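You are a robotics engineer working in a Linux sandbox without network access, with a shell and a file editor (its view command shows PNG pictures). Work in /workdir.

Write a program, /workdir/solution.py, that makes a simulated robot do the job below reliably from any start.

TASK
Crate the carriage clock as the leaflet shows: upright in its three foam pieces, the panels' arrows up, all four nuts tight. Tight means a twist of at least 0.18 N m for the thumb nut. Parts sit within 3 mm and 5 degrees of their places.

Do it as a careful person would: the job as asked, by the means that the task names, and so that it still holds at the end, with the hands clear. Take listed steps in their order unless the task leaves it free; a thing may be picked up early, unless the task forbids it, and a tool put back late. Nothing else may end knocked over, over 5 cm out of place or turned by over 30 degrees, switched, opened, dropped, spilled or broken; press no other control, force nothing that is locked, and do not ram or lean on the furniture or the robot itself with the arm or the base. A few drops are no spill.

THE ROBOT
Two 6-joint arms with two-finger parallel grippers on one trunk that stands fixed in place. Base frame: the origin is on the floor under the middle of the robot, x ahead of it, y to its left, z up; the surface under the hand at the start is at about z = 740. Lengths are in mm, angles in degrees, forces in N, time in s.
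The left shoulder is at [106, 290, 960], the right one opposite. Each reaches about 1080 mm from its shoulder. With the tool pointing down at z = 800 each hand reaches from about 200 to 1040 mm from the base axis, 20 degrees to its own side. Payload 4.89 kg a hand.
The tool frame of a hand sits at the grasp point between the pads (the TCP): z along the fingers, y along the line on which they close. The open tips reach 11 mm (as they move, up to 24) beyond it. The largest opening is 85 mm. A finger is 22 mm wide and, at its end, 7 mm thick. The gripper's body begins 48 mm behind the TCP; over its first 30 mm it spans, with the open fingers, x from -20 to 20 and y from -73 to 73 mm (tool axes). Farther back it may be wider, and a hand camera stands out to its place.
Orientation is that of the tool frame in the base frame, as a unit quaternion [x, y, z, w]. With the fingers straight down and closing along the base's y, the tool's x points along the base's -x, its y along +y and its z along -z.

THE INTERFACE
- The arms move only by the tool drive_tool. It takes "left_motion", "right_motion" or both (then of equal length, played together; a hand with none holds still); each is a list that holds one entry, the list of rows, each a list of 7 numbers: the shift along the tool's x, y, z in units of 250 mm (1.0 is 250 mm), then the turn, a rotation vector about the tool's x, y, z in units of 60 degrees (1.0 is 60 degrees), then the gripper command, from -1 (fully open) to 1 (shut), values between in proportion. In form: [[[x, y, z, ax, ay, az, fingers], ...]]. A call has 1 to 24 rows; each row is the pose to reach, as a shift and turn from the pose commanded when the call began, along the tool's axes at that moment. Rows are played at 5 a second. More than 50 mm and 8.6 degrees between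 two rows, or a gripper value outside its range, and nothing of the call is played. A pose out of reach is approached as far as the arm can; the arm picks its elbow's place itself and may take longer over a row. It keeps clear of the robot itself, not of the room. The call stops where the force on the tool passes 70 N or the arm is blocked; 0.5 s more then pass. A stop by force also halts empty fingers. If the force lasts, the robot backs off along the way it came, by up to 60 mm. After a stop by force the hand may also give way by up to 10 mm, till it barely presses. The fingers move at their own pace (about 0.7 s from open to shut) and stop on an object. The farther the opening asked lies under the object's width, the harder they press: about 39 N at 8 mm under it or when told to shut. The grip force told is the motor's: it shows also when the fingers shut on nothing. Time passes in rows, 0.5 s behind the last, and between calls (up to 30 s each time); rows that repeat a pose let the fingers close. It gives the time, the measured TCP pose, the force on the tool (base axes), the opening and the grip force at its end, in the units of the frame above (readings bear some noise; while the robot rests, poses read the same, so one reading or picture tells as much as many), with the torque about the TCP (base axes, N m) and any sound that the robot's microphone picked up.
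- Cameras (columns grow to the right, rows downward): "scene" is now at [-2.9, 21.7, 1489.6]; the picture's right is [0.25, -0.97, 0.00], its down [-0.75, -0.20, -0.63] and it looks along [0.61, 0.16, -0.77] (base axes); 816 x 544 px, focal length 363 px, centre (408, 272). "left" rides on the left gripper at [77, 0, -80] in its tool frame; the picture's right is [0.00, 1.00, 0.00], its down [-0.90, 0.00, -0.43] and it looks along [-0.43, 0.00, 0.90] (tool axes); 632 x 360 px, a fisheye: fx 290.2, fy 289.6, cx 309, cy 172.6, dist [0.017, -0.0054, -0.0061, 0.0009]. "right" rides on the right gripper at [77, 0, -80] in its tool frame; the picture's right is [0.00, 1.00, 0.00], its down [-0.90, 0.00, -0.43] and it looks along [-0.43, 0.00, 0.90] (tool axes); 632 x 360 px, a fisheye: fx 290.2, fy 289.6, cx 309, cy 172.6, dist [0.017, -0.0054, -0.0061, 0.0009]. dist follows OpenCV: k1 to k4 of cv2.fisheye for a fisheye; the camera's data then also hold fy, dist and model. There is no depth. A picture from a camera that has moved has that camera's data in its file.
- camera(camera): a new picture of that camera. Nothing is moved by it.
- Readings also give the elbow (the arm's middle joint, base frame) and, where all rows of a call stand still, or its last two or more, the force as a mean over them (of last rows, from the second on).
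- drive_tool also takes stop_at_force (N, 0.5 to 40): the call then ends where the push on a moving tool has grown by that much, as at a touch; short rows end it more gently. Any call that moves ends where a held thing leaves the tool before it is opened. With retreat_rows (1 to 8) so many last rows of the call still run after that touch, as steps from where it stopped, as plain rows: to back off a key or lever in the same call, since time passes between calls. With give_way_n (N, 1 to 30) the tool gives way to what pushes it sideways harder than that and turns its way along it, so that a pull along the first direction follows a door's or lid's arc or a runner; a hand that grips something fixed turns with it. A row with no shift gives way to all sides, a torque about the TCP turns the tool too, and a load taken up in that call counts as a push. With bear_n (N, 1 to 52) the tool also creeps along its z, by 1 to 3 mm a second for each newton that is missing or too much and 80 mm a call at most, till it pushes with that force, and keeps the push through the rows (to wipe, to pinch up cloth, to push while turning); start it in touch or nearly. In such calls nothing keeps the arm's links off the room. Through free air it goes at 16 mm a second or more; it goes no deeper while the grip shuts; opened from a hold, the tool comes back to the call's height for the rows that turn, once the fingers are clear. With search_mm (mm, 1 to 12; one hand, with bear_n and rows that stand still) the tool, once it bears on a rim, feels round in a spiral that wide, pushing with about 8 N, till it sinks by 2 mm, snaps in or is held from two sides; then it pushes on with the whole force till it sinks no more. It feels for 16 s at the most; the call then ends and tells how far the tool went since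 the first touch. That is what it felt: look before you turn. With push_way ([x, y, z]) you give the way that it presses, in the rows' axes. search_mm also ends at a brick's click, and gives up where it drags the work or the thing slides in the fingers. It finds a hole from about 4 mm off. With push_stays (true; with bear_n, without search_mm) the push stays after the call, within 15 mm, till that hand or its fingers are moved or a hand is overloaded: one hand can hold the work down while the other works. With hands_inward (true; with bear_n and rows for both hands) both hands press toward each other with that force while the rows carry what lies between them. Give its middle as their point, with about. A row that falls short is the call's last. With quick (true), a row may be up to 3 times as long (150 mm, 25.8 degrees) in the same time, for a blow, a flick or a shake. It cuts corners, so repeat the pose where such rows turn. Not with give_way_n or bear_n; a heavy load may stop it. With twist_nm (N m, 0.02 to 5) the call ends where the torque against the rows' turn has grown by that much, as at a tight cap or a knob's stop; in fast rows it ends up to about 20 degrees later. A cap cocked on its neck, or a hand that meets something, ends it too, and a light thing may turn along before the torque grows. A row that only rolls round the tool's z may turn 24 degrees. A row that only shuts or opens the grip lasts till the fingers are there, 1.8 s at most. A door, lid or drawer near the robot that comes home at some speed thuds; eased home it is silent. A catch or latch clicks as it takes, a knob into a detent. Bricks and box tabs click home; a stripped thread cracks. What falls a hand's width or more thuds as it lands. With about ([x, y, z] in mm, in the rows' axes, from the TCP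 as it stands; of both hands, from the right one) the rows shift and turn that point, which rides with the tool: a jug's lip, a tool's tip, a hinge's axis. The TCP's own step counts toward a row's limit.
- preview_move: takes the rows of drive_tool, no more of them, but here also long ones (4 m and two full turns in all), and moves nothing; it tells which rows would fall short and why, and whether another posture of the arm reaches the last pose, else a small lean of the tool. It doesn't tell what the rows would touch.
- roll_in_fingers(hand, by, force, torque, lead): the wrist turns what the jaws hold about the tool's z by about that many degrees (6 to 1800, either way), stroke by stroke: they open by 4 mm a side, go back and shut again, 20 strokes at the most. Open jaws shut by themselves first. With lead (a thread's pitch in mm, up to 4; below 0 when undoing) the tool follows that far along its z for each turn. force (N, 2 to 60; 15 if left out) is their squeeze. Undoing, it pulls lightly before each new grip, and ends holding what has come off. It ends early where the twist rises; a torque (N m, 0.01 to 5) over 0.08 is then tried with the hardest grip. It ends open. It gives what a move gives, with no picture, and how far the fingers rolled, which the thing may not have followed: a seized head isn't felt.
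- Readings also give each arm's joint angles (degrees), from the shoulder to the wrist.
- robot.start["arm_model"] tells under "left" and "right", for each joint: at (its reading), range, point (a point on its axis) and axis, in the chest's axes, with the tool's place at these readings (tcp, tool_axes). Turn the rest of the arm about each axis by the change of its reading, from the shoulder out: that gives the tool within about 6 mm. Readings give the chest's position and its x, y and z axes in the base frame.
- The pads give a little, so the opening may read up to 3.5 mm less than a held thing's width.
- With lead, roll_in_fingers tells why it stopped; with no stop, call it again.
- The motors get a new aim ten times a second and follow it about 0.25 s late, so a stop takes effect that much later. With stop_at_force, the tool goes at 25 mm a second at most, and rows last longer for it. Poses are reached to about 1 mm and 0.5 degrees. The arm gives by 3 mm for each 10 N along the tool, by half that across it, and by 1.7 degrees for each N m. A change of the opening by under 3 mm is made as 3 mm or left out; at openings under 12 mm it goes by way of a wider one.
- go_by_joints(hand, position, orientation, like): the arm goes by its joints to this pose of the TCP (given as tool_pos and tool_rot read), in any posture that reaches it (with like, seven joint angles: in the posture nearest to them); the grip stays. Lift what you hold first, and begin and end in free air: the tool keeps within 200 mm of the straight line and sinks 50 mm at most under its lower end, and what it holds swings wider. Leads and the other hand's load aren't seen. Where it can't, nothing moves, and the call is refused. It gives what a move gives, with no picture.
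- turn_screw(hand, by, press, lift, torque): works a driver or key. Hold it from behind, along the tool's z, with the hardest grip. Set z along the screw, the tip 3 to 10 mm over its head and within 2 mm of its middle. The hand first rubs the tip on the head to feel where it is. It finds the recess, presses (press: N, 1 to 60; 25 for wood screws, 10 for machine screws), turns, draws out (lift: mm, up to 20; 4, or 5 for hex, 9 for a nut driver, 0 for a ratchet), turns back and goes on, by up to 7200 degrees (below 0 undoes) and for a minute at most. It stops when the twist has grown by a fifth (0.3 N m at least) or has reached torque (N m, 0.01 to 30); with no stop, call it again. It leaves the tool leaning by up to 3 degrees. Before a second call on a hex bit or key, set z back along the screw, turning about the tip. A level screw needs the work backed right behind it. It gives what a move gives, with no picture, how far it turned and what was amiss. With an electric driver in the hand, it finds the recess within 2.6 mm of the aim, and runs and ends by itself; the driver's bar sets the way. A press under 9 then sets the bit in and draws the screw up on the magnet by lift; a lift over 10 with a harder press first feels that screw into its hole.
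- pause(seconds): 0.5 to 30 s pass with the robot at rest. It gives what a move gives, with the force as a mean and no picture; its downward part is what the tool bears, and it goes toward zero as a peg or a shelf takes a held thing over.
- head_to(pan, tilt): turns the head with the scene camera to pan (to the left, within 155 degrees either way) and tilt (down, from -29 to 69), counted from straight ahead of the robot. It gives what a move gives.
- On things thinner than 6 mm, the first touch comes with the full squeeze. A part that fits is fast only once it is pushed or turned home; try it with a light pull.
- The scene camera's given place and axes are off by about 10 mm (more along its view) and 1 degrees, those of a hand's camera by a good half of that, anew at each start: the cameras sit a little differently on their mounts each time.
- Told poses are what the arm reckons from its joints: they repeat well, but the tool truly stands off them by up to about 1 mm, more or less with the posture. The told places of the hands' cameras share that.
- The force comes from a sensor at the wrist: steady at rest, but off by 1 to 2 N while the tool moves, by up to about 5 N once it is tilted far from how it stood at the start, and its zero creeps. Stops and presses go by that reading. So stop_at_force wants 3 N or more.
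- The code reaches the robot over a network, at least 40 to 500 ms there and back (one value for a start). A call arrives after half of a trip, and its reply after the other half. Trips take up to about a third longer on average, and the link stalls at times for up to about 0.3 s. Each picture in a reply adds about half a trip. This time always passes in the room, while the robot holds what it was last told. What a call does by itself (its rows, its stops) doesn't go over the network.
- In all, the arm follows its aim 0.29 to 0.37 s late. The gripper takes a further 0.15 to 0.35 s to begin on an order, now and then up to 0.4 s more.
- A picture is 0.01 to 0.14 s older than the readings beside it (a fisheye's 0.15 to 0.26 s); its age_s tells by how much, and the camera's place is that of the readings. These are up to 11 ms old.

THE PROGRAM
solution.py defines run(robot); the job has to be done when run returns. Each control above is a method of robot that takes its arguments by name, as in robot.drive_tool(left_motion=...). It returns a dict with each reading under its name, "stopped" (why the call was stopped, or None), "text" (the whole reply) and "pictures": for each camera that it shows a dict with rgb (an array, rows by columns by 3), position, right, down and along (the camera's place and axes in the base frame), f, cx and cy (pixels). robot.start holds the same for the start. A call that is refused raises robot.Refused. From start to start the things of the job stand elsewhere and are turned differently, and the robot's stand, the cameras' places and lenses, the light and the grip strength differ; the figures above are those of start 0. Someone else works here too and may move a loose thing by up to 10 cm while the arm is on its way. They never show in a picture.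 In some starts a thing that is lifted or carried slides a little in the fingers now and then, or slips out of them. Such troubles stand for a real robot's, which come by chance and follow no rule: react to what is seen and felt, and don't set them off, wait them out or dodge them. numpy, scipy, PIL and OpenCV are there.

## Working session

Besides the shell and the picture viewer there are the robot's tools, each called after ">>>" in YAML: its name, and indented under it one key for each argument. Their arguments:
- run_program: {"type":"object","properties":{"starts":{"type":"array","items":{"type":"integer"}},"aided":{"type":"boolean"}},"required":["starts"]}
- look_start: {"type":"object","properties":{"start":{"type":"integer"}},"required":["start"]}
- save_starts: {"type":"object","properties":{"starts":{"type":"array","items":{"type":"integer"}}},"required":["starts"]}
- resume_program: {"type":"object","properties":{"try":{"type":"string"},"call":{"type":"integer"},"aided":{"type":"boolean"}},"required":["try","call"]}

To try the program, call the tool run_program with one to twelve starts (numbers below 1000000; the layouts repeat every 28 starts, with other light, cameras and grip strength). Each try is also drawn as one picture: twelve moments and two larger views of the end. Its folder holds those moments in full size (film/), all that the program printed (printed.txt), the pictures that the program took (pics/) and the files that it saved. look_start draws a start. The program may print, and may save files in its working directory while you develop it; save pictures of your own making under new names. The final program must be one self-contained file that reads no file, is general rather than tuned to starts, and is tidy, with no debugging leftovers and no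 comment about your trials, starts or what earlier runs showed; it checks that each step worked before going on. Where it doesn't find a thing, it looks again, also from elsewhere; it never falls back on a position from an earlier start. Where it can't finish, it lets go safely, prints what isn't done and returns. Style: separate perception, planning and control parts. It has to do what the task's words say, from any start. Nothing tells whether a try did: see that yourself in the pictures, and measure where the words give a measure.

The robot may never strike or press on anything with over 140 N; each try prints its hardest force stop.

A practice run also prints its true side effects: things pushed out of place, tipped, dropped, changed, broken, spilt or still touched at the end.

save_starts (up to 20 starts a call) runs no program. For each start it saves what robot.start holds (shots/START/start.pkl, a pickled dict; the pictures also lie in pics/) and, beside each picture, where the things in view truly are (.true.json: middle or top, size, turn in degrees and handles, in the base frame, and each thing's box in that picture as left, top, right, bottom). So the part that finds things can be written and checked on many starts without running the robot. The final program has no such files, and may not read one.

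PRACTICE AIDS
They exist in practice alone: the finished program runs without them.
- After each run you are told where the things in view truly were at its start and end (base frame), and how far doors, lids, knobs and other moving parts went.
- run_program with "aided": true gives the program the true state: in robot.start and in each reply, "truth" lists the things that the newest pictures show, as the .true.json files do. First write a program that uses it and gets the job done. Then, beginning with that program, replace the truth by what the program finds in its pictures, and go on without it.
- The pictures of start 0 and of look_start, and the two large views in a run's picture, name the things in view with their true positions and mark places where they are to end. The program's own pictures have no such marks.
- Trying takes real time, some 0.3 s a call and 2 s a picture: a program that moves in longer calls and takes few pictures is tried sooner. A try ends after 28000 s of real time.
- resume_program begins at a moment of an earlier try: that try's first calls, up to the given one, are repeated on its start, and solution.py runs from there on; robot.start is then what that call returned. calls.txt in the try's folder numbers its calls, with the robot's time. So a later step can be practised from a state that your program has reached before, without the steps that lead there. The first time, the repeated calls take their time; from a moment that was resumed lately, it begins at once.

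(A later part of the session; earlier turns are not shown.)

```bash
cd /workdir; wc -l src/*.py; ls runs | tail -20
```

```text
   163 src/a_geometry.py
   238 src/b_shapes.py
   400 src/c_camera.py
   360 src/d_finding.py
   258 src/e_scene.py
    92 src/f_reach.py
   141 src/g_grasps.py
   333 src/h_planner.py
   153 src/i_control.py
   454 src/j_job.py
  2592 total
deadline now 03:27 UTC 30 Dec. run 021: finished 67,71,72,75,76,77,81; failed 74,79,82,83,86
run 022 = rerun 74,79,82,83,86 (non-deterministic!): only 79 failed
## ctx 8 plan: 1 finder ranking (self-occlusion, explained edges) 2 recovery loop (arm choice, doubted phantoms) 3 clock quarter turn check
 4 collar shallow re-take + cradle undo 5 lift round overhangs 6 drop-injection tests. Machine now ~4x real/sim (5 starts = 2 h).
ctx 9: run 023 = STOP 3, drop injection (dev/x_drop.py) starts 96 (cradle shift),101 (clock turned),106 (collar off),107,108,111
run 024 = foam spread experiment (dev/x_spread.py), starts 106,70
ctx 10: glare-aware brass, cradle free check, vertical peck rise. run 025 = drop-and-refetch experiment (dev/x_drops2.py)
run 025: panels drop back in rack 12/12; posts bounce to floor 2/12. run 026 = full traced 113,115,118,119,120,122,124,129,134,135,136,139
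run 026: 12 at once stalled/died (memory?) -> use <=6 starts per call. partial logs useful
024_start106
024_start70
025_start85
025_start87
025_start90
025_start91
025_start92
025_start94
026_start113
026_start115
026_start118
026_start119
026_start120
026_start122
026_start124
026_start129
026_start134
026_start135
026_start136
026_start139
```

```bash
cd /workdir; cat src/j_job.py
```

```text
from i_control import *


# ======================================================================
# Control: the job
# ======================================================================

PARKED = {"left": tool_pose((400, 700, 1080)), "right": tool_pose((400, -700, 1080))}
SURVEY_ROWS = ((400, 5), (510, 20), (640, 15), (780, 0))     # x and lean of the tool
SURVEY_Z, SURVEY_APART = 1060.0, 560.0
BEFORE_DIAL = tool_pose((0, -45, 190), 90)      # in the base's frame
THREAD_PITCH, NUT_TORQUE = 1.0, 0.3
MOST_ATTEMPTS = 12      # at one slot
MOST_TWIST = 2.8        # of a post on its rod
GROOVE_PECKS = (0, 1.1, -1.1, 0, 2.2, -2.2, 3.3, -3.3)       # across a groove, which has 1 mm to spare each way


class Setback(Exception):
    """A step that did not work; with a place, things there have to be looked for anew."""

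    def __init__(self, reason, place=None):
        super().__init__(reason)
        self.place = place


class Unfinished(Exception):
    """A step that did not work in several attempts."""


class Job:
    """Packs the crate, one hand at a time."""

    def __init__(self, robot):
        self.link = Link(robot)
        self.arms = {side: Arm(self.link, side) for side in PARKED}
        self.scene = Scene()
        self.planner = Planner(self.scene, {side: arm.chain for side, arm in self.arms.items()})
        self.slots = leaflet()
        self.arm = None         # the one at work
        self.surveys = 0

    @property
    def to_do(self):
        filled = [part.slot for part in self.scene.packed()]
        return [slot for slot in self.slots if slot not in filled]

    @property
    def side(self):
        return self.arm and self.arm.side

    def run(self):
        self.scene.begin(self.survey())
        self.search_bench("base")
        self.search_bench("post", rounds=1)
        attempts = Counter()
        while self.to_do:
            slot = self.to_do[0]
            if attempts[slot] == MOST_ATTEMPTS:
                raise Unfinished(f"the {slot.kind} could not be put in")
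            if slot.kind == "top" and not attempts[slot]:
                self.square_posts()
            attempts[slot] += 1
            try:
                self.pack(slot)
            except Setback as setback:
                print(f"{slot.kind}: {setback}")
                self.recover(setback, slot.kind)

    def finish(self):
        """Let go of what is held, and take the hands clear."""
        with contextlib.suppress(Setback, self.link.robot.Refused):
            if self.arm and self.arm.load:
                self.put_back()
            self.park()

    # ---------------------------------------------------------------- moving about

    def park(self):
        if self.arm:
            self.travel(PARKED[self.arm.side])
            self.arm = None

    def work_with(self, side):
        """Bring one arm to work with the other out of its way, and let it see for itself where the crate is."""
        if self.arm is not self.arms[side]:
            self.park()
            self.arm = self.arms[side]
            self.travel(self.planner.within_reach(side, tool_pose(self.scene.base.T[:3, 3] + (-40, 0, 230))))
            self.see_crate()

    def travel(self, goal):
        """Go over everything to a tool pose; the way down to it stops at a touch."""
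        arm = self.arm
        for _ in range(3):
            points = [arm.tool] + self.planner.route(arm.side, arm.tool, goal, arm.load)
            down = points[-2][2, 3] > goal[2, 3] + 1 and np.linalg.norm((goal - points[-2])[:2, 3]) < 3
            stopped = arm.move(*points[1:len(points) - down]) or down and arm.touch((goal, 40), force=5)
            if not stopped:
                return
            if stopped == FELL_SHORT:
                arm.rise(70)
                arm.unwind()
            elif LOAD_LEFT not in stopped:
                arm.rise(30)
                break
            if arm.load:
                self.see_load()
        raise Setback("the way was blocked", arm.tool[:3, 3])

    # ---------------------------------------------------------------- looking

    def survey(self):
        """Both hands take pictures all over the bench, each time from other places."""
        self.park()
        shift, heading = ((0, 0), (-100, 50), (50, -50))[self.surveys % 3]
        self.surveys += 1
        views = {arm: [] for arm in self.arms.values()}
        for column, y in enumerate((600, 390, 180)):
            for x, lean in SURVEY_ROWS[::-1 if column % 2 else 1]:
                paths = {}
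                for arm, offset, sign in zip(views, (0, -SURVEY_APART), (1, -1)):
                    tool = tool_pose((x, y + offset + shift, SURVEY_Z), sign * heading, (0, lean, 0))
                    paths[arm] = arm.legs([self.planner.within_reach(arm.side, tool)])[0]
                self.link.drive(paths)
                for arm in views:
                    views[arm].append(arm.look())
        self.link.drive({arm: arm.legs([PARKED[arm.side]])[0] for arm in views})
        return list(views.values())

    def search_bench(self, kind, rounds=3):
        """Survey the bench anew while things of a kind are missing."""
        for _ in range(rounds):
            if self.scene.lacking(kind):
                self.scene.search(sum(self.survey(), []), kind if kind != "base" else None)
        if not self.scene.base:
            raise Unfinished("the crate's base was not found")

    def look_around(self, place):
        """Pictures of a place from several sides."""
        views = []
        for heading, back, z in ((0, -50, 1010), (-80, 50, 1000), (-40, 90, 1020), (0, 40, 970), (40, 90, 1020), (80, 50, 1000)):
            tool = at_height(tool_pose(place, heading) @ pose((back, 0, 0)), z + 70 * bool(self.arm.load))
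            self.travel(self.planner.within_reach(self.arm.side, at_most(tool, self.planner.front)))
            views.append(self.arm.look())
        return views

    def see_crate(self, view=None):
        """Find out where the crate stands; tells whether one view was enough."""
        if self.scene.track_crate([view or self.arm.look()], self.arm.load):
            return True
        views = self.look_around(self.scene.base.T[:3, 3])
        if not self.scene.track_crate(views, self.arm.load) and not self.scene.find_crate(views):
            raise Setback("the crate is not where it was")
        return False

    def see_load(self):
        """Find out how the held part lies in the fingers."""
        arm, hold = self.arm, HOLDS[self.arm.load.kind]
        view = arm.look()
        worth = self.scene.track_load(arm.load, view, hold.soft)
        if not (worth > GONE if hold.soft else abs(arm.opening - hold.width) < 4):
            kind, arm.load = arm.load.kind, None
            arm.set_opening(hold.openings[0])
            raise Setback(f"the {kind} left the fingers", arm.tool[:3, 3])
        return view

    # ---------------------------------------------------------------- handling

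    def fetch(self, plan):
        """Go to a part, look at it closely, take it and lift it."""
        self.work_with(plan.side)
        self.approach(plan)
        self.take(plan)
        self.lift(plan)

    def approach(self, plan):
        arm, part, views = self.arm, plan.part, []
        arm.ask_opening(plan.opening_in)
        self.travel(backed(plan.pick, HOVERS[0]))
        for hover in HOVERS:
            planned = plan.pick
            if views and arm.touch((backed(planned, hover), 40)):
                self.draw_back(plan, f"something lies over the {part.kind}")
            views.append(arm.look())
            if self.scene.track(part, views) < SEEN or self.scene.rules_out(part, views[-1]):
                self.draw_back(plan, f"the {part.kind} is not where it was")
            if max(gap(planned, plan.pick)) > 6:
                arm.move(backed(arm.tool, HOVERS[0] + 5 - hover), step=15)
                raise Setback(f"the {part.kind} lies otherwise than planned")

    def take(self, plan):
        arm, part, hold = self.arm, plan.part, HOLDS[plan.part.kind]
        arm.touch((backed(plan.pick, 30), 6), (backed(plan.pick, 12), 20), (plan.pick, 3))
        short = twist_between(plan.pick, arm.tool)
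        note("  short", short)  # dev
        if np.linalg.norm(short[:3]) > 4:
            self.draw_back(plan, f"the fingers did not get to the {part.kind}")
        arm.set_opening(hold.width if hold.soft else 0)
        if abs(arm.opening - hold.width) > 4:
            arm.set_opening(plan.opening_in)
            self.draw_back(plan, f"the fingers did not close on the {part.kind}")
        in_hand = inv(plan.grasp.T @ twist_pose(short * (1, 0, 1, 0, 1, 0)))
        arm.load = Body(part.kind, in_hand, True, HELD_SHAPES.get(part.kind))
        self.taken_from = arm.tool @ in_hand

    def lift(self, plan):
        """Lift what was taken over everything, unless something else hangs on it."""
        arm, part, start = self.arm, plan.part, self.arm.tool
        in_rack = part.kind == "panel" and is_upright(part.T)
        free = stood_up(part.T) @ inv(part.T) @ start if in_rack else shifted(start, self.planner.way_out(part))
        over = self.planner.lifted(arm.side, free, arm.load, Skyline(self.scene.without(part)))
        way = [(free, 2)] * (gap(start, free)[0] > 1) + [(shifted(free, UP * 40) if over is None else over, 30)]
        stopped = arm.touch(*way, force=HOLDS[part.kind].lift)
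        if stopped and stopped != FELL_SHORT and LOAD_LEFT not in stopped:
            arm.touch((start, 4), force=8)
            arm.set_opening(plan.opening_in)
            arm.load = None
            self.draw_back(plan, f"the {part.kind} is caught")
        self.scene.bodies.remove(part)
        self.see_load()

    def draw_back(self, plan, reason):
        """Take the open hand away from a part, which is then looked for anew and taken otherwise."""
        self.planner.failed_picks.append(plan.pick)
        behind = -(inv(plan.pick) @ self.arm.tool)[2, 3]
        self.arm.move(backed(self.arm.tool, np.clip(HOVERS[0] - behind, 5, 70)), step=15)
        raise Setback(reason, plan.part.centre)

    def let_go(self, opening):
        """Open the hand and lift it off; gives the part as a body of the scene."""
        arm = self.arm
        part = Body(arm.load.kind, arm.tool @ arm.load.T)
        arm.set_opening(opening)
        arm.load = None
        self.scene.bodies.append(part)
        arm.move(shifted(arm.tool, UP * 25), shifted(arm.tool, UP * 60), step=15)
        return part

    def stand_on_bench(self, plan):
        arm = self.arm
        self.travel(shifted(plan.goal @ inv(arm.load.T), UP * 25))
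        self.see_load()
        goal = plan.goal @ inv(arm.load.T)
        arm.touch((shifted(goal, UP * 10), 5), (shifted(goal, -UP * 6), 1.5), force=3)
        note("  stands", (arm.tool - goal)[:3, 3])  # dev
        part = self.let_go(plan.opening_out)
        part.T = set_down(part.kind, plan.goal[None])[0][0]

    def put_back(self):
        """Return the held part to where it was taken."""
        arm = self.arm
        goal = self.taken_from @ inv(arm.load.T)
        arm.move(*self.planner.route(arm.side, arm.tool, shifted(goal, UP * 60), arm.load))
        arm.touch((shifted(goal, UP * 12), 20), (shifted(goal, -UP * 3), 1.5))
        self.let_go(HOLDS[arm.load.kind].openings[-1])

    # ---------------------------------------------------------------- putting in

    def aim(self, plan, in_slot=pose()):
        """The tool's pose when the held part is in its slot, or at a pose in the slot's frame."""
        slot = plan.slot
        return self.scene.base.T @ shifted(slot.T, (*slot.bias, 0)) @ in_slot @ plan.goal @ inv(self.arm.load.T)

    def line_up(self, plan):
        """Bring the held part from over the rods to just over its slot, by pictures that show both."""
        arm, slot = self.arm, plan.slot
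        self.travel(shifted(self.aim(plan), UP * (slot.over_rods + 22)))
        for look in range(4):
            view = self.see_load()
            if slot.kind != "top" and not self.see_crate(view):
                self.travel(shifted(self.aim(plan), UP * (slot.over_rods + 22)))
                continue
            goal = shifted(self.aim(plan), UP * (slot.entry + 11))
            off = np.linalg.norm((goal - arm.tool)[:2, 3]) + gap(goal, arm.tool)[1]
            note("  off", off, (goal - arm.tool)[:3, 3])  # dev
            if abs(arm.tool[2, 3] - goal[2, 3]) < 5 and (off < 2.5 or look >= 2):
                return
            if arm.touch((at_height(goal, max(arm.tool[2, 3] - 3, goal[2, 3] + 6)), 4), (goal, 40), force=5):
                arm.rise(20)
                break
        self.see_load()
        raise Setback(f"something is in the {slot.kind}'s way", self.scene.base.T[:3, 3])

    def lower(self, slot, goal):
        """Lower the held part, slowly past each ledge; tells how far over the goal it stopped."""
        arm, end = self.arm, slot.release or -2.5
        levels = [level for ledge in slot.ledges for level in ((ledge + 4, 40), (ledge - 3, 1.5))] + [(6, 40)]
        height = arm.tool[2, 3] - goal[2, 3]
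        stretches = [(z, step) for z, step in levels if end < z < height] + [(end, 40 if slot.release else 1.5)]
        arm.touch(*[(shifted(goal, UP * z), step) for z, step in stretches], force=slot.push)
        note("  height", arm.tool[2, 3] - goal[2, 3])  # dev
        return arm.tool[2, 3] - goal[2, 3]

    def slide_in(self, plan, goal):
        """Lower the held part to its seat, pecking round for the way where it sticks; tells whether it got there."""
        arm, slot, stuck_at = self.arm, plan.slot, math.inf
        for _ in range(10):
            height = self.lower(slot, goal)
            if height < slot.near:
                return True
            if height > stuck_at - 1.5:
                self.see_load()
                goal = at_height(goal, self.aim(plan)[2, 3])
                height, depth = arm.tool[2, 3] - goal[2, 3], 3 + slot.push / 2
                if height < slot.near:
                    return True
                bottom = max(height - depth, -2.5)
                ways = [shifted(goal, self.scene.base.T[:3, :3] @ aside + UP * bottom) for aside in slot.asides]
                found = arm.peck(ways, slot.push, 1.5, height - bottom - 2.5)
                if found is None:
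                    return height < slot.near + 4
                goal, height = at_height(ways[found], goal[2, 3]), math.inf
            stuck_at = height
        return False

    def start_panel(self, plan):
        """Feel one lower corner of a panel into its groove, then the other; gives the tool's pose at the seat."""
        arm, top = self.arm, plan.slot.entry
        end = min((1, -1), key=lambda end: self.planner.awkward(arm.side, self.aim(plan, panel_by_corner(end, 0, 0, top, 6))))

        def by_corner(*where):
            return self.aim(plan, panel_by_corner(end, *where))

        arm.touch((by_corner(-2, 0, top + 4, 6), 2.5))
        first = arm.peck([by_corner(-2, aside, top - 5, 6) for aside in GROOVE_PECKS], 3.5, 0.7, 2)
        if first is None:
            return None
        aside = GROOVE_PECKS[first]
        arm.touch((by_corner(0.1, aside, top - 5, 4), 1.2), force=7)
        ways = [(0.1 + 0.15 * k, aside, top - 12, 4, across / 2) for k, across in enumerate(GROOVE_PECKS)]
        second = arm.peck([by_corner(*way) for way in ways], 3.5, 0.7, 2)
        if second is None:
            return None
        outward, swing = ways[second][0] / 2, ways[second][4]
        arm.touch((by_corner(outward, aside, top - 12, 0, swing), 1.5), force=plan.slot.push)
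        return by_corner(outward, aside, 0, 0, swing)

    def start_nut(self, slot, goal):
        """Set a nut on its rod, feeling round for it where it bears; tells whether it got on."""
        arm = self.arm
        self.lower(slot, goal)
        for width in (2, 3, 4):
            if arm.tool[2, 3] - goal[2, 3] > 10:
                arm.feel_in(width)
        return arm.tool[2, 3] - goal[2, 3] <= 10

    def insert(self, plan):
        """Bring the held part to its seat, or as near to it as it goes if it can't be drawn out again."""
        arm, slot = self.arm, plan.slot
        for _ in range(2):
            self.line_up(plan)
            goal = self.start_panel(plan) if slot.kind == "panel" else self.aim(plan)
            if goal is not None and (self.start_nut(slot, goal) if slot.kind == "nut" else self.slide_in(plan, goal)):
                return
            over = at_height(arm.tool, self.aim(plan)[2, 3] + slot.over_rods + 22)
            if all(arm.touch((over, 20), force=slot.push + 3) for _ in range(4)):
                return
        raise Setback(f"the {slot.kind} did not go in", self.scene.base.T[:3, 3])

    def run_down(self):
        """Turn a nut that sits on its rod until it is tight; tells whether it got so."""
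        arm = self.arm
        for call in range(5):
            reply = arm.roll(1080, THREAD_PITCH, NUT_TORQUE)
            if TIGHT in (reply["stopped"] or ""):
                return True
            if not call:
                arm.rise(2.5)
        return False

    def check(self, part, slot):
        """Look whether a part that was let go sits in its slot; in doubt, from several sides."""
        scene, views = self.scene, [self.arm.look()]
        if slot.kind == "clock":
            self.travel(self.planner.within_reach(self.side, scene.base.T @ BEFORE_DIAL))
            views.append(self.arm.look())
        if not (scene.seat(part, slot, views) or scene.seat(part, slot, views + self.look_around(scene.base.centre))):
            slot.widen()
            raise Setback(f"the {slot.kind} does not sit right", scene.base.centre)

    # ---------------------------------------------------------------- the steps

    def choose(self, slot):
        """The next move toward filling a slot; what lies in the crate is taken out first."""
        if not self.scene.loose(slot.kind):
            self.search_bench(slot.kind, rounds=1)
        parts, inside = self.scene.loose(slot.kind), self.planner.in_the_way()
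        if not parts:
            raise Setback(f"no {slot.kind} was found")
        others, own = [part for part in inside if part not in parts], [part for part in inside if part in parts]
        plan = (others and self.planner.by_way_of_bench(others, self.side)[1]
                or own and self.planner.next_move(own, slot, self.side)
                or self.planner.next_move(parts, slot, self.side))
        if not plan:
            self.scene.doubt(parts[0])
            raise Setback(f"no way was found to take the {slot.kind}", parts[0].centre)
        return plan

    def pack(self, slot):
        """One attempt at filling a slot, or one move on the way to that."""
        plan = self.choose(slot)
        self.fetch(plan)
        if not plan.slot:
            self.stand_on_bench(plan)
            return
        self.insert(plan)
        fast = slot.kind != "nut" or self.run_down()
        part = self.let_go(plan.opening_out)
        if not fast:
            raise Setback("the nut does not get tight", part.centre)
        self.check(part, slot)

    def square_posts(self):
        """Turn back the posts that the panels have twisted on their rods."""
        for _ in range(5):
            with contextlib.suppress(Setback):
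                self.scene.track_crate(self.look_around(self.scene.base.T[:3, 3]))
                post = max(self.scene.packed("post"), key=twist)
                note("  twists", np.array([twist_between(p.slot.T, p.T)[5] for p in self.scene.packed("post")]))  # dev
                plan = twist(post) > MOST_TWIST and self.planner.by_the_edge(post, self.side)
                if not plan:
                    return
                self.work_with(plan.side)
                self.approach(plan)
                self.take(plan)
                post.T, self.arm.load = post.slot.T, None
                self.arm.move(plan.pick)
                self.arm.set_opening(plan.opening_in)
                self.arm.rise(70)

    def recover(self, setback, kind):
        """Free the hand, and look anew at the place where a step failed; a shifted cradle means starting over."""
        scene = self.scene
        if self.arm and self.arm.load:
            self.put_back()
        if setback.place is not None:
            with contextlib.suppress(Setback):
                self.work_with(self.planner.side_for(setback.place, self.side))
                views = self.look_around(setback.place)
                at_crate = np.linalg.norm((setback.place - scene.base.centre)[:2]) < 120 and scene.track_crate(views)
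                scene.search(views, kind)
                if at_crate and scene.cradle_shifted(views):
                    scene.unpack(*scene.packed())


def run(robot):
    job = Job(robot)
    try:
        job.run()
    except Exception as trouble:
        print(f"Stopped: {trouble}.")
        if not isinstance(trouble, Unfinished): print(traceback.format_exc()[-1500:])  # dev
    job.finish()
    print("Not done: " + ", ".join(slot.kind for slot in job.to_do) if job.to_do else "The clock is crated.")
```

```bash
cd /workdir; cat src/i_control.py src/g_grasps.py
```

```text
from h_planner import *


# ======================================================================
# Control: the arms
# ======================================================================

ROWS_PER_CALL = 20
FELL_SHORT, LOAD_LEFT, TIGHT = "the arm fell short", "held thing left", "torque asked for"


class Link:
    """The robot's calls, and its newest readings."""

    def __init__(self, robot):
        self.robot = robot
        self.readings = dict(robot.start)

    def call(self, name, **arguments):
        reply = getattr(self.robot, name)(**arguments)
        self.readings.update(reply)
        return reply

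    def drive(self, paths, **options):
        """Play a list of tool poses for one arm or each of both; tells why it stopped early, if it did."""
        count = max(map(len, paths.values()))
        for part in np.array_split(np.arange(count), -(-count // ROWS_PER_CALL)):
            pieces = {arm: [path[min(k, len(path) - 1)] for k in part] for arm, path in paths.items()}
            motions = {f"{arm.side}_motion": [arm.rows(piece)] for arm, piece in pieces.items()}
            slight = {arm: gap(arm.commanded, piece[-1])[0] < 25 for arm, piece in pieces.items()}
            stopped = self.call("drive_tool", **motions, **options)["stopped"]
            if "bear_n" in options:
                return stopped
            for arm, piece in pieces.items():
                short = gap(arm.tool, piece[-1])
                arm.aim = piece[-1] if slight[arm] and not stopped and max(short) < 3.5 else None
                stopped = stopped or (FELL_SHORT if max(short) > 9 else None)
            if stopped:
                return stopped
        return None


class Arm:
    """One arm with its gripper and camera."""

    def __init__(self, link, side):
        self.link, self.side = link, side
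        start = link.readings
        self.chain = Chain(start["arm_model"][side], pose(start["chest position"], np.transpose(start["chest axes"])))
        self.posture = list(self.reading("joint angles"))
        self.mount = Mount()
        self.grip = -1.0
        self.load = None
        self.aim = None

    def reading(self, name):
        return self.link.readings[f"{self.side}_{name}"]

    @property
    def tool(self):
        return pose(self.reading("tool_pos"), Rotation.from_quat(self.reading("tool_rot")).as_matrix())

    @property
    def commanded(self):
        """The pose from which rows count: after a short move its aim, which the tool follows only roughly."""
        return self.tool if self.aim is None else self.aim

    @property
    def opening(self):
        return float(self.reading("grip_width"))

    def rows(self, path):
        """Rows for drive_tool; a step that is too long for one row is cut short, and made up by the next."""
        rows, last = [], self.commanded
        for goal in path:
            distance, angle = gap(last, goal)
            last = blend(last, goal, 1 / max(1.0, distance / 49.5, angle / 8.5))
            step = inv(self.commanded) @ last
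            rows.append([*map(float, step[:3, 3] / 250), *map(float, rotvec_of(step) / 60), self.grip])
        return rows

    def legs(self, waypoints, step=44.0):
        return [leg(start, goal, self.chain.turn_between(start, goal), step)
                for start, goal in zip([self.tool, *waypoints], waypoints)]

    def move(self, *waypoints, step=44.0, **options):
        """Move along straight legs, as many of them in a call as fit."""
        legs = self.legs(waypoints, step)
        while legs:
            path = legs.pop(0)
            while legs and len(path) + len(legs[0]) <= ROWS_PER_CALL:
                path += legs.pop(0)
            stopped = self.link.drive({self: path}, **options)
            if stopped:
                return stopped
        return None

    def touch(self, *stretches, force=4.0):
        """Move along stretches (goal, mm a row) until the last goal or a touch."""
        path = [self.commanded]
        for goal, step in stretches:
            start, (distance, angle) = path[-1], gap(path[-1], goal)
            count = max(1, math.ceil(distance / step), math.ceil(angle / 6))
            path += [blend(start, goal, k / count) for k in range(1, count + 1)]
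        return self.link.drive({self: path[1:]}, stop_at_force=force)

    def peck(self, goals, force, step, slack):
        """Go down to some poses in turn, each from just over the last touch; tells which is the first it gets near."""
        level = self.tool[2, 3]
        for k, goal in enumerate(goals):
            over = [(at_height(tool, level + 2.5), 2.5) for tool in (self.commanded, goal)]
            self.touch(*over, (goal, step), force=force)
            if self.tool[2, 3] > goal[2, 3] + slack and (not k or self.tool[2, 3] > level + 1):
                self.touch((goal, step), force=force)      # a rub can pass for a touch where the way turns
            level = min(level, self.tool[2, 3])
            note("  peck", self.tool[2, 3] - goal[2, 3])  # dev
            if level < goal[2, 3] + slack:
                return k
        return None

    def unwind(self):
        """Go by the joints to the middle of the arm's reach, into the posture of the start."""
        self.aim = None
        with contextlib.suppress(self.link.robot.Refused):
            self.link.call("go_by_joints", hand=self.side, position=(self.chain.home + UP * 80).tolist(),
                           orientation=Rotation.from_matrix(DOWN).as_quat().tolist(), like=self.posture)

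    def rise(self, height, step=20.0):
        return self.move(shifted(self.tool, UP * height), step=step)

    def feel_in(self, width, force=8.0):
        """Bear down on a rim and feel round for the hole."""
        self.aim = None
        self.link.drive({self: [self.tool] * 2}, bear_n=force, search_mm=width, push_way=(-self.tool[2, :3]).tolist())

    def ask_opening(self, opening):
        """Set the opening that the fingers take with the next move."""
        self.grip = float(np.clip(1 - 2 * opening / 85.0, -1, 1))

    def set_opening(self, opening):
        self.ask_opening(opening)
        if self.link.drive({self: [self.commanded] * 2}):
            self.link.drive({self: [self.commanded] * 2})

    def roll(self, angle, pitch, torque):
        self.aim = None
        reply = self.link.call("roll_in_fingers", hand=self.side, by=angle, lead=pitch, torque=torque)
        self.ask_opening(self.opening)
        return reply

    def look(self):
        picture = self.link.call("camera", camera=self.side)["pictures"][self.side]
        return View(picture, self.mount, self.tool, self.opening)
from f_reach import *


# ======================================================================
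# Planning: the leaflet's steps, and the ways to hold each part
# ======================================================================

@dataclass(eq=False)
class Slot:
    """A part's place in the base's frame, whose y points away from the robot."""
    kind: str
    T: np.ndarray
    ledges: tuple                 # the heights over its seat at which the part may meet a rim, from the top down
    play: tuple = (3.0, 5.0)      # how far off and turned it may sit, so that the next parts still fit
    bias: tuple = (0.0, 0.0)      # where to aim within its play
    push: float = 4.0             # the force that slides it in
    release: float = 0.0          # the height at which it is let go, where the fingers can't follow it
    near: float = 3.0             # a stop no higher than this over its seat is the seat

    @property
    def entry(self):
        return self.ledges[0]

    @property
    def over_rods(self):
        """The height over its seat at which the part is level with the rods' ends."""
        return ROD_TOP_Z - self.T[2, 3] - SHAPES[self.kind].bounds[0, 2]

    def widen(self):
        """Ask a little less of the next attempt."""
        self.play = np.minimum(np.multiply(self.play, 1.15), Slot.play)

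    @property
    def asides(self):
        """Shifts at which a part that sticks may find its way; those away from the foam come first."""
        outward = math.degrees(math.atan2(self.T[1, 3], self.T[0, 3]))
        rings = ((1.5, (0, 60, -60, 120, -120, 180)), (2.8, (30, -30, 90, -90, 150, -150)))
        return [rot_z(outward + angle) @ (radius, 0, 0) for radius, angles in rings for angle in angles]


def leaflet():
    """The places in the leaflet's order; of like ones, those far from the robot come first."""
    corners = [(k, *ROD_XY[k]) for k in (3, 2, 0, 1)]
    sides = [(0, ROD_OFFSET, 0), (-ROD_OFFSET, 0, 90), (ROD_OFFSET, 0, 90), (0, -ROD_OFFSET, 0)]
    return [Slot("cradle", flat_pose(0, 0, DECK_Z), (10,), (1.2, 0.9)),
            Slot("clock", flat_pose(0, 0, 38), (22,), near=12),
            Slot("collar", flat_pose(0, 0, 60), (53, 45), (1.4, 1.0), release=7, near=10),
            *[Slot("post", flat_pose(x, y, 81, 90 * k), (146, 88, 34, 8), bias=0.4 * np.sign((x, y)), push=9)
              for k, x, y in corners],
            *[Slot("panel", flat_pose(x, y, DECK_Z, yaw), (110, 88, 34), (2.5, 2.5), push=6) for x, y, yaw in sides],
            Slot("pad", flat_pose(0, 0, 114), (22,), release=2, near=5),
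            Slot("top", flat_pose(0, 0, 136), (36,)),
            *[Slot("bar", flat_pose(0, y, 142), (30,)) for y in (ROD_OFFSET, -ROD_OFFSET)],
            *[Slot("nut", flat_pose(x, y, 154), (18,)) for _, x, y in corners]]


def panel_by_corner(end, outward, aside, height, tilt, swing=0.0):
    """A panel's pose in its slot's frame, given by one lower corner: the other one is raised by the tilt."""
    corner = pose((end * SHAPES["panel"].bounds[1, 0], 0, 0))
    return corner @ pose((end * outward, aside, height), rot_z(swing) @ rot_y(end * tilt)) @ inv(corner)


@dataclass
class Hold:
    """How a kind of part is taken. Foam is held from inside its holes, so that it keeps its shape."""
    width: float          # the opening while it is held
    openings: tuple       # on the way in and out
    top: float            # the height of the face that the fingers reach over
    depths: tuple         # and how far they do
    turns: tuple          # directions of the closing axis
    leans: tuple = (0, 15, 30)
    slides: tuple = (0,)  # along the part, from its middle
    shallow: tuple = (0,)  # of a leaning hand: toward its own side of the part
    soft: bool = False
    lift: float = 4.0     # a pull that lifts it, and nothing that it may hang on


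QUARTERS, HALVES, ANY_TURN = (0, 90, 180, 270), (0, 180), tuple(range(0, 360, 15))
HOLDS = {
    "cradle": Hold(41, (15,), 34, (17,), QUARTERS, soft=True, lift=5.5),
    "collar": Hold(41, (20,), 54, (13, 7), QUARTERS, soft=True, lift=5.5),
    "pad": Hold(77, (58,), 20, (10,), (90, 270), (0, 15), soft=True, lift=5.5),
    "clock": Hold(48, (68, 58), 67, (30, 45), QUARTERS, (0, 15, 30, 45), shallow=(0, 10), lift=7.0),
    "post": Hold(30, (48, 38), 55, (19, 35, 50, 66), QUARTERS, (0, 10, 20, 30, 40, 50, 60, 75, 90),
                 shallow=(0, 7, 15)),
    "panel": Hold(6, (22, 14), 109, (19,), HALVES, (0, 10, 20, 30), (0, -20, 20)),
    "top": Hold(18, (36,), 20, (12.5,), HALVES, lift=5.0),
    "bar": Hold(24, (42, 32, 30), 12, (10, 7), HALVES, slides=(0, -25, 25)),
    "nut": Hold(27, (44, 35), NUT_HEIGHT, (13.5, 10), ANY_TURN, (0, 15, 30, 45), shallow=(0, 4)),
}


def symmetries(kind):
    """The turns that leave a part looking the same."""
    if kind == "post":
        return [pose(), END_OVER_END]
    turns = {"clock": (0,), "top": (0,), "cradle": QUARTERS, "collar": QUARTERS, "nut": ANY_TURN[::2]}
    return [pose(rot=rot_z(turn)) for turn in turns.get(kind, HALVES)]


def resting_poses(kind):
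    """How a part can be left on the bench, each with a cost: upright, or on its side on the way to that."""
    shape = SHAPES[kind]
    turns = [(0, pose())] + [(0, END_OVER_END)] * (kind == "post")
    if kind in ("post", "clock", "nut"):
        turns += [(14, pose(rot=rot_y(90) @ rot_z(roll))) for roll in (ANY_TURN if kind == "nut" else QUARTERS)]
    turns = [(cost, T @ pose(-shape.centre)) for cost, T in turns]
    return [(cost, shifted(T, -UP * apply(T, shape.hull)[:, 2].min())) for cost, T in turns]


@dataclass(eq=False)
class Grasp:
    """The tool's pose in a part's frame."""
    T: np.ndarray
    lean: float
    cost: float
    plain: bool       # over the part's middle and not too deep, as fits into the crate


@lru_cache(maxsize=None)
def grasps(kind):
    """The hand may lean about its closing axis, so the pads always lie flat on the part."""
    hold, part, found = HOLDS[kind], Body(kind, pose()), []
    leans = sorted({sign * lean for lean in hold.leans for sign in (1, -1)})
    for lean, depth, slide, shallow in itertools.product(leans, hold.depths, hold.slides, hold.shallow):
        if shallow and abs(lean) < 30:
            continue
        pad_z = hold.top - depth + 10 * math.cos(math.radians(lean)) + 11 * abs(math.sin(math.radians(lean)))
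        pads = tool_pose((slide + shallow * np.sign(lean), 0, pad_z), 0, (0, lean, 0))
        cost = abs(slide) / 15 + shallow / 6 + (lean / 35) ** 2 * (depth == hold.depths[0])
        cost += 4 * (depth < hold.depths[0])
        for turn in hold.turns:
            T = flat_pose(0, 0, 0, turn) @ backed(pads, tip_reach(hold.width) - 10)
            if clearance(hand_shape(hold.openings[-1]), T, [part]) > (-2 if hold.soft else 2.5):
                found.append(Grasp(T, lean, cost, depth <= hold.depths[0] and not shallow))
    if kind == "post":
        found += [replace(grasp, T=END_OVER_END @ grasp.T) for grasp in found]
    if kind == "nut":       # from below, for one that lies upside down
        found += [replace(grasp, T=pose((0, 0, 21), rot_x(180)) @ grasp.T, plain=False)
                  for grasp in found if abs(grasp.lean) == hold.leans[-1]]
    return found
```

```bash
cd /workdir; cat src/e_scene.py
```

```text
from d_finding import *


# ======================================================================
# Perception: what is known about the bench
# ======================================================================

BENCH_GRID = (np.arange(300.0, 800, 10), np.arange(-500.0, 700, 10))
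LARGE_KINDS = ("base", "cradle", "collar", "pad", "clock", "top", "bar")
SEEN, GONE = 0.40, 0.27     # merits of a body that a close view confirms, and rules out
SOME_COLOUR = 0.35          # the share of its colour that a known body still shows in shade or glare
SEATED = (0.6, 0.6, 0.02, 0.02, 0.02, 1.5)      # the play of a part in the crate
LYING = (2, 2, 2, 2, 2, 2)

# How a held part may lie otherwise than thought, in the tool's axes.
FIRM = (0.3, 0.1, 0.01, 0.01, 0.01, 0.01)
SANK = (0.7, 0.2, 2.5, 0.3, 0.1, 0.3)
SLID = (2, 0.3, 3, 0.4, 0.6, 0.5)
TIPPED = (2, 0.3, 3, 0.4, 3, 0.5)
FLOATING = (1.5, 0.4, 4, 0.4, 1.5, 0.6)


def in_tool_axes(body, spread):
    """The covariance of a held body's pose."""
    back = inv(body.T)
    carry = block_diag(back[:3, :3], back[:3, :3])
    carry[:3, 3:] = np.radians(np.cross(back[:3, 3], back[:3, :3].T).T)
    return carry @ np.diag(np.square(spread)) @ carry.T


def twist(part):
    """By how much a packed part is turned on its seat."""
    return gap(part.slot.T, part.T)[1]


def strays(part):
    """How far a packed part is off its seat, as a share of its play."""
    off = np.abs(twist_between(part.slot.T, part.T))
    return max(off[:2].max() / part.slot.play[0], off[5] / part.slot.play[1])


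class Scene:
    """The bodies on the bench and in the crate, clutter that is none of them, and where the bench is bare."""

    def __init__(self):
        self.bodies = []
        self.doubted = []
        self.clutter = np.zeros((0, 3))
        self.bare = np.zeros([len(axis) for axis in BENCH_GRID], bool)

    @property
    def base(self):
        return next((body for body in self.bodies if body.kind == "base"), None)

    def loose(self, kind):
        return [body for body in self.bodies if body.kind == kind and not body.sits_on]

    def packed(self, *kinds):
        return [body for body in self.bodies if body.sits_on and (body.kind in kinds or not kinds)]

    def lacking(self, kind):
        return LOOKS[kind].count - sum(body.kind == kind for body in self.bodies)

    def without(self, *bodies):
        return [body for body in self.bodies if body not in bodies]

    def begin(self, views_by_hand):
        """Calibrate the hands' cameras on a first survey, and find what it shows."""
        pads, views = [], sum(views_by_hand, [])
        for own in views_by_hand:
            pads += calibrate_on_fingers(own)
            calibrate_tint(own)
        finder = Finder(views)
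        finder.add_missing(self.bodies, LARGE_KINDS, SURE)
        free = {**{view.mount: MOUNT_SPREAD for view in views}, **{body: RESTING for body in self.bodies}}
        fit(free, views, fixed=pads, arm_spread=ARM_SPREAD, reaches=(4, 3, 2))
        self._find(finder)
        self._map(finder)

    def search(self, views, wanted=None):
        """Bring the loose things up to date with new views; a wanted kind is sought lying anyhow, too."""
        finder = Finder(views, list(self.doubted))
        for body in [body for body in self.bodies if body.kind != "base" and not body.sits_on]:
            near, look = best_views(body, views, 4), LOOKS[body.kind]
            if sum(shown_share(body, view, self.bodies) > 0.4 for view in near) >= 3:
                if finder.settle(body, self.bodies, SOME_COLOUR, 0.1 * bool(look.mark)) < SEEN - look.doubt:
                    self.doubt(body)
        self._find(finder)
        if wanted:
            finder.add_missing(self.bodies, [wanted], LIKELY, anyhow=True)
        self.clutter = self._unexplained(self.clutter)

    def doubt(self, body):
        """Drop a body, until it is found anew."""
        self.bodies.remove(body)
        self.doubted.append(body)

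    def _find(self, finder):
        had_base = self.base
        for least in (SURE, LIKELY):
            finder.add_missing(self.bodies, LOOKS, least)
        if self.base and not had_base or not self.packed():
            self._face_robot()

    def _face_robot(self):
        """The base looks the same from four sides: its front is the side that faces the robot."""
        if self.base:
            off = -90 - yaw_of(self.base.T)
            self.base.T = self.base.T @ pose(rot=rot_z(off - wrap(off, 90)))

    def _unexplained(self, points):
        return points[inside_share(points[:, None], self.bodies, 9.0) == 0]

    def _map(self, finder):
        lengths = np.linalg.norm(finder.lines[:, 1] - finder.lines[:, 0], axis=1)
        points = np.concatenate([np.linspace(*line, int(length / 6) + 2) for line, length in zip(finder.lines, lengths)]
                                + [np.zeros((0, 3))])
        points = self._unexplained(points[points[:, 2] > TABLE_Z + 15])
        self.clutter = points[cKDTree(points).query_ball_point(points, 15, return_length=True) > 9]
        spots = grid_points(*BENCH_GRID, [TABLE_Z])
        hits, seen = np.zeros(len(spots)), np.zeros(len(spots))
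        for view in finder.views:
            cells = view.cells(view.project(spots))
            shown = view.clear[cells] & (np.linalg.norm(spots[:, :2] - view.camera[:2, 3], axis=1) < 280)
            shown[shown] = ~hidden(spots[shown], view, self.bodies)
            hits, seen = hits + (view.mask("mat")[cells] & shown), seen + shown
        covered = inside_share(spots[:, None], self.bodies, 10.0) > 0
        self.bare = ndimage.binary_closing(((hits > 0.6 * seen) | covered).reshape(self.bare.shape))

    def bare_spots(self, radius):
        """Points of the bench that have nothing but the job's things within a radius."""
        room = ndimage.distance_transform_edt(self.bare, sampling=10.0)
        return grid_points(*BENCH_GRID, [TABLE_Z])[room.ravel() > radius]

    def track(self, part, views):
        """Refit a part to close views, if they show it there or nearby; tells its merit."""
        level, kept = set_down(part.kind, part.T[None])
        kept = kept[0] and not part.sits_on and part.T[2, 2] > 0
        spread = np.minimum(LOOKS[part.kind].spread if kept else LYING, 3)
        start, tried = part.T, []
        for width in (0, 1, 4):
            part.T = level[0] if kept and part.kind != "panel" else start
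            if width:
                climb(part, views, np.where(spread < 2, spread, spread * width), (1.0, 0.5, 0.25, 0.12), 500)
            fit({part: spread}, views, self.bodies, reaches=(6, 4, 3, 2))
            tried.append((merit(part, views, self.bodies, SOME_COLOUR) - LOOKS[part.kind].doubt * bool(width), part.T))
            if tried[-1][0] > 0.73 - LOOKS[part.kind].doubt:
                break
        worth, found = max(tried, key=lambda t: t[0])
        part.T = found if worth > SEEN else start
        if worth > SEEN and part.kind == "post" and abs(part.world[2, 2]) > 0.9:
            turn_right_way(part, views, self.bodies, 0.04 if part.sits_on else 0.0)
        elif part.kind == "clock" and part.sits_on:
            turn_right_way(part, views, self.bodies, -0.2)      # the dial has to show
        note("  track", part.kind, [round(t[0], 2) for t in tried], twist_between(start, part.T))  # dev
        return worth

    def rules_out(self, part, view):
        fit({}, [view], self.bodies, [part], reaches=())
        return merit(part, [view], self.bodies, SOME_COLOUR) < GONE

    @staticmethod
    def slips(load, view):
        """Guesses at how a held part lies, each with its spread and with the merit that it has to gain."""
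        start, doubt, down = load.T, LOOKS[load.kind].doubt, -view.tool[2, :3]
        if load.kind == "panel":
            return [(start, FIRM, 0)] + [(shifted(start, drop * down), SANK, doubt) for drop in (0, 4, 8)]
        slips = grid_points((0, -5, 5, -10, 10), (0, -5, 5, 10), (0, -6, 6, -12, 12, -20, 20))
        pivot = pose((0, 0, tip_reach(view.opening) - 10))
        stack = pivot @ poses(slips[:, [0, 0, 1]] * (1, 0, 1), spin(slips[:, 2:] * (0, 1, 0))) @ inv(pivot) @ start
        votes = edge_votes(load.shape, view.tool @ stack, view, 400)[0]
        sunk = poses(np.outer(range(8, 28), down), np.eye(3)) @ start
        moved = [(start, SLID, doubt / 2), (shifted(start, 5 * down), SLID, doubt), (start, TIPPED, doubt + 0.04),
                 (sunk[edge_votes(load.shape, view.tool @ sunk, view, 400)[0].argmax()], SLID, doubt + 0.04),
                 *[(T, TIPPED, doubt + 0.06) for T in stack[np.argsort(-votes)[:4]]]]
        return [(start, FIRM, 0)] + [(T, spread, gain + LOOKS[load.kind].gleam) for T, spread, gain in moved]

    def track_load(self, load, view, floating):
        """Refit a held part, which keeps its place unless the view shows that it slid; tells its merit."""
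        start, doubt, tried = load.T, LOOKS[load.kind].doubt, []
        for load.T, spread, handicap in self.slips(load, view):
            fit({load: in_tool_axes(load, FLOATING if floating else spread)}, [view], self.bodies,
                reaches=(10, 6, 3, 2) if handicap else (5, 3, 2))
            tried.append((merit(load, [view], self.bodies, SOME_COLOUR) - handicap, load.T))
            if len(tried) == 4 and max(worth for worth, _ in tried) > 0.75 - 2 * doubt:
                break
        worth, found = max(tried, key=lambda t: t[0])
        load.T = found if worth > GONE else start
        note("  load", load.kind, np.round([t[0] for t in tried], 2), twist_between(pose(), found @ inv(start)))  # dev
        return worth

    def stays(self, part, views):
        """Whether the views show a packed part where it is thought to be; if not, it goes where it seems to be."""
        seated, worth, doubt = part.T, merit(part, views, self.bodies, SOME_COLOUR), LOOKS[part.kind].doubt
        elsewhere = self.track(part, views) > worth + doubt + 0.04 and gap(seated, part.T)[0] > 2.5
        elsewhere |= gap(seated, part.T)[1] > 45
        note("  seated", part.kind, round(worth, 2), elsewhere, twist_between(part.slot.T, seated))  # dev
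        if worth < SEEN - doubt or elsewhere:
            return False
        part.T = seated
        return True

    def seat(self, part, slot, views):
        """Count a part as packed if the views show it in its slot, else as loose where it seems to be."""
        part.T, part.slot, part.sits_on = slot.T, slot, self.base
        self.track_crate(views)
        if self.stays(part, views) and strays(part) < 1 and not self.cradle_shifted(views):
            return True
        self.unpack(part)
        return False

    def cradle_shifted(self, views):
        """Whether the cradle has been pushed so far aside that it will be in the way of the posts."""
        if self.packed("post") or not self.packed("cradle"):
            return False
        cradle = self.packed("cradle")[0]
        seated = cradle.T
        if self.packed("collar") or self.stays(cradle, views) or strays(cradle) < 2.5:
            cradle.T = seated
        return strays(cradle) > 1.6

    @staticmethod
    def unpack(*parts):
        for part in parts:
            part.T, part.sits_on = part.world, None

    def track_crate(self, views, load=None):
        """Refit the base and what is packed on it; tells whether the views show them there or nearby."""
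        base, packed = self.base, self.packed()
        crate, others = [base] + packed, self.bodies + ([load] if load else [])
        base.T = flat_pose(*base.T[:2, 3], TABLE_Z, yaw_of(base.T))
        start, tried = [base.T] + [blend(part.slot.T, part.T, 0.5) for part in packed], []
        for width in (0, 1, 4):
            for body, T in zip(crate, start):
                body.T = T
            if width:
                climb(base, views, np.multiply((4, 4, 0, 0, 0, 2), width), (1.0, 0.5, 0.25, 0.12), 400,
                      self.packed("post", "top", "bar"))
            free = {base: (2, 2, 0.5, 0.08, 0.08, 1), **{part: SEATED for part in packed}}
            matches = fit(free, views, others, reaches=(5, 3, 2))
            votes = np.concatenate([match.agreement() for match in matches] + [np.zeros(10)])
            tried.append((votes.mean() - 0.02 * width, [body.T for body in crate]))
            if tried[0][0] > 0.58:
                break
        worth, found = max(tried, key=lambda t: t[0])
        for body, T in zip(crate, found if worth > SEEN else start):
            body.T = T
        note("  crate", [round(t[0], 2) for t in tried], len(votes), twist_between(start[0], found[0]))  # dev
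        return worth > SEEN

    def find_crate(self, views):
        """Look for a crate that has been moved far; tells whether it was found."""
        base = self.base
        for found in Finder(views).find("base", 1, self.without(base, *self.packed()), LIKELY - 0.1):
            off = yaw_of(base.T) - yaw_of(found.T)
            base.T = found.T @ pose(rot=rot_z(off - wrap(off, 90)))
            return True
        return False
```

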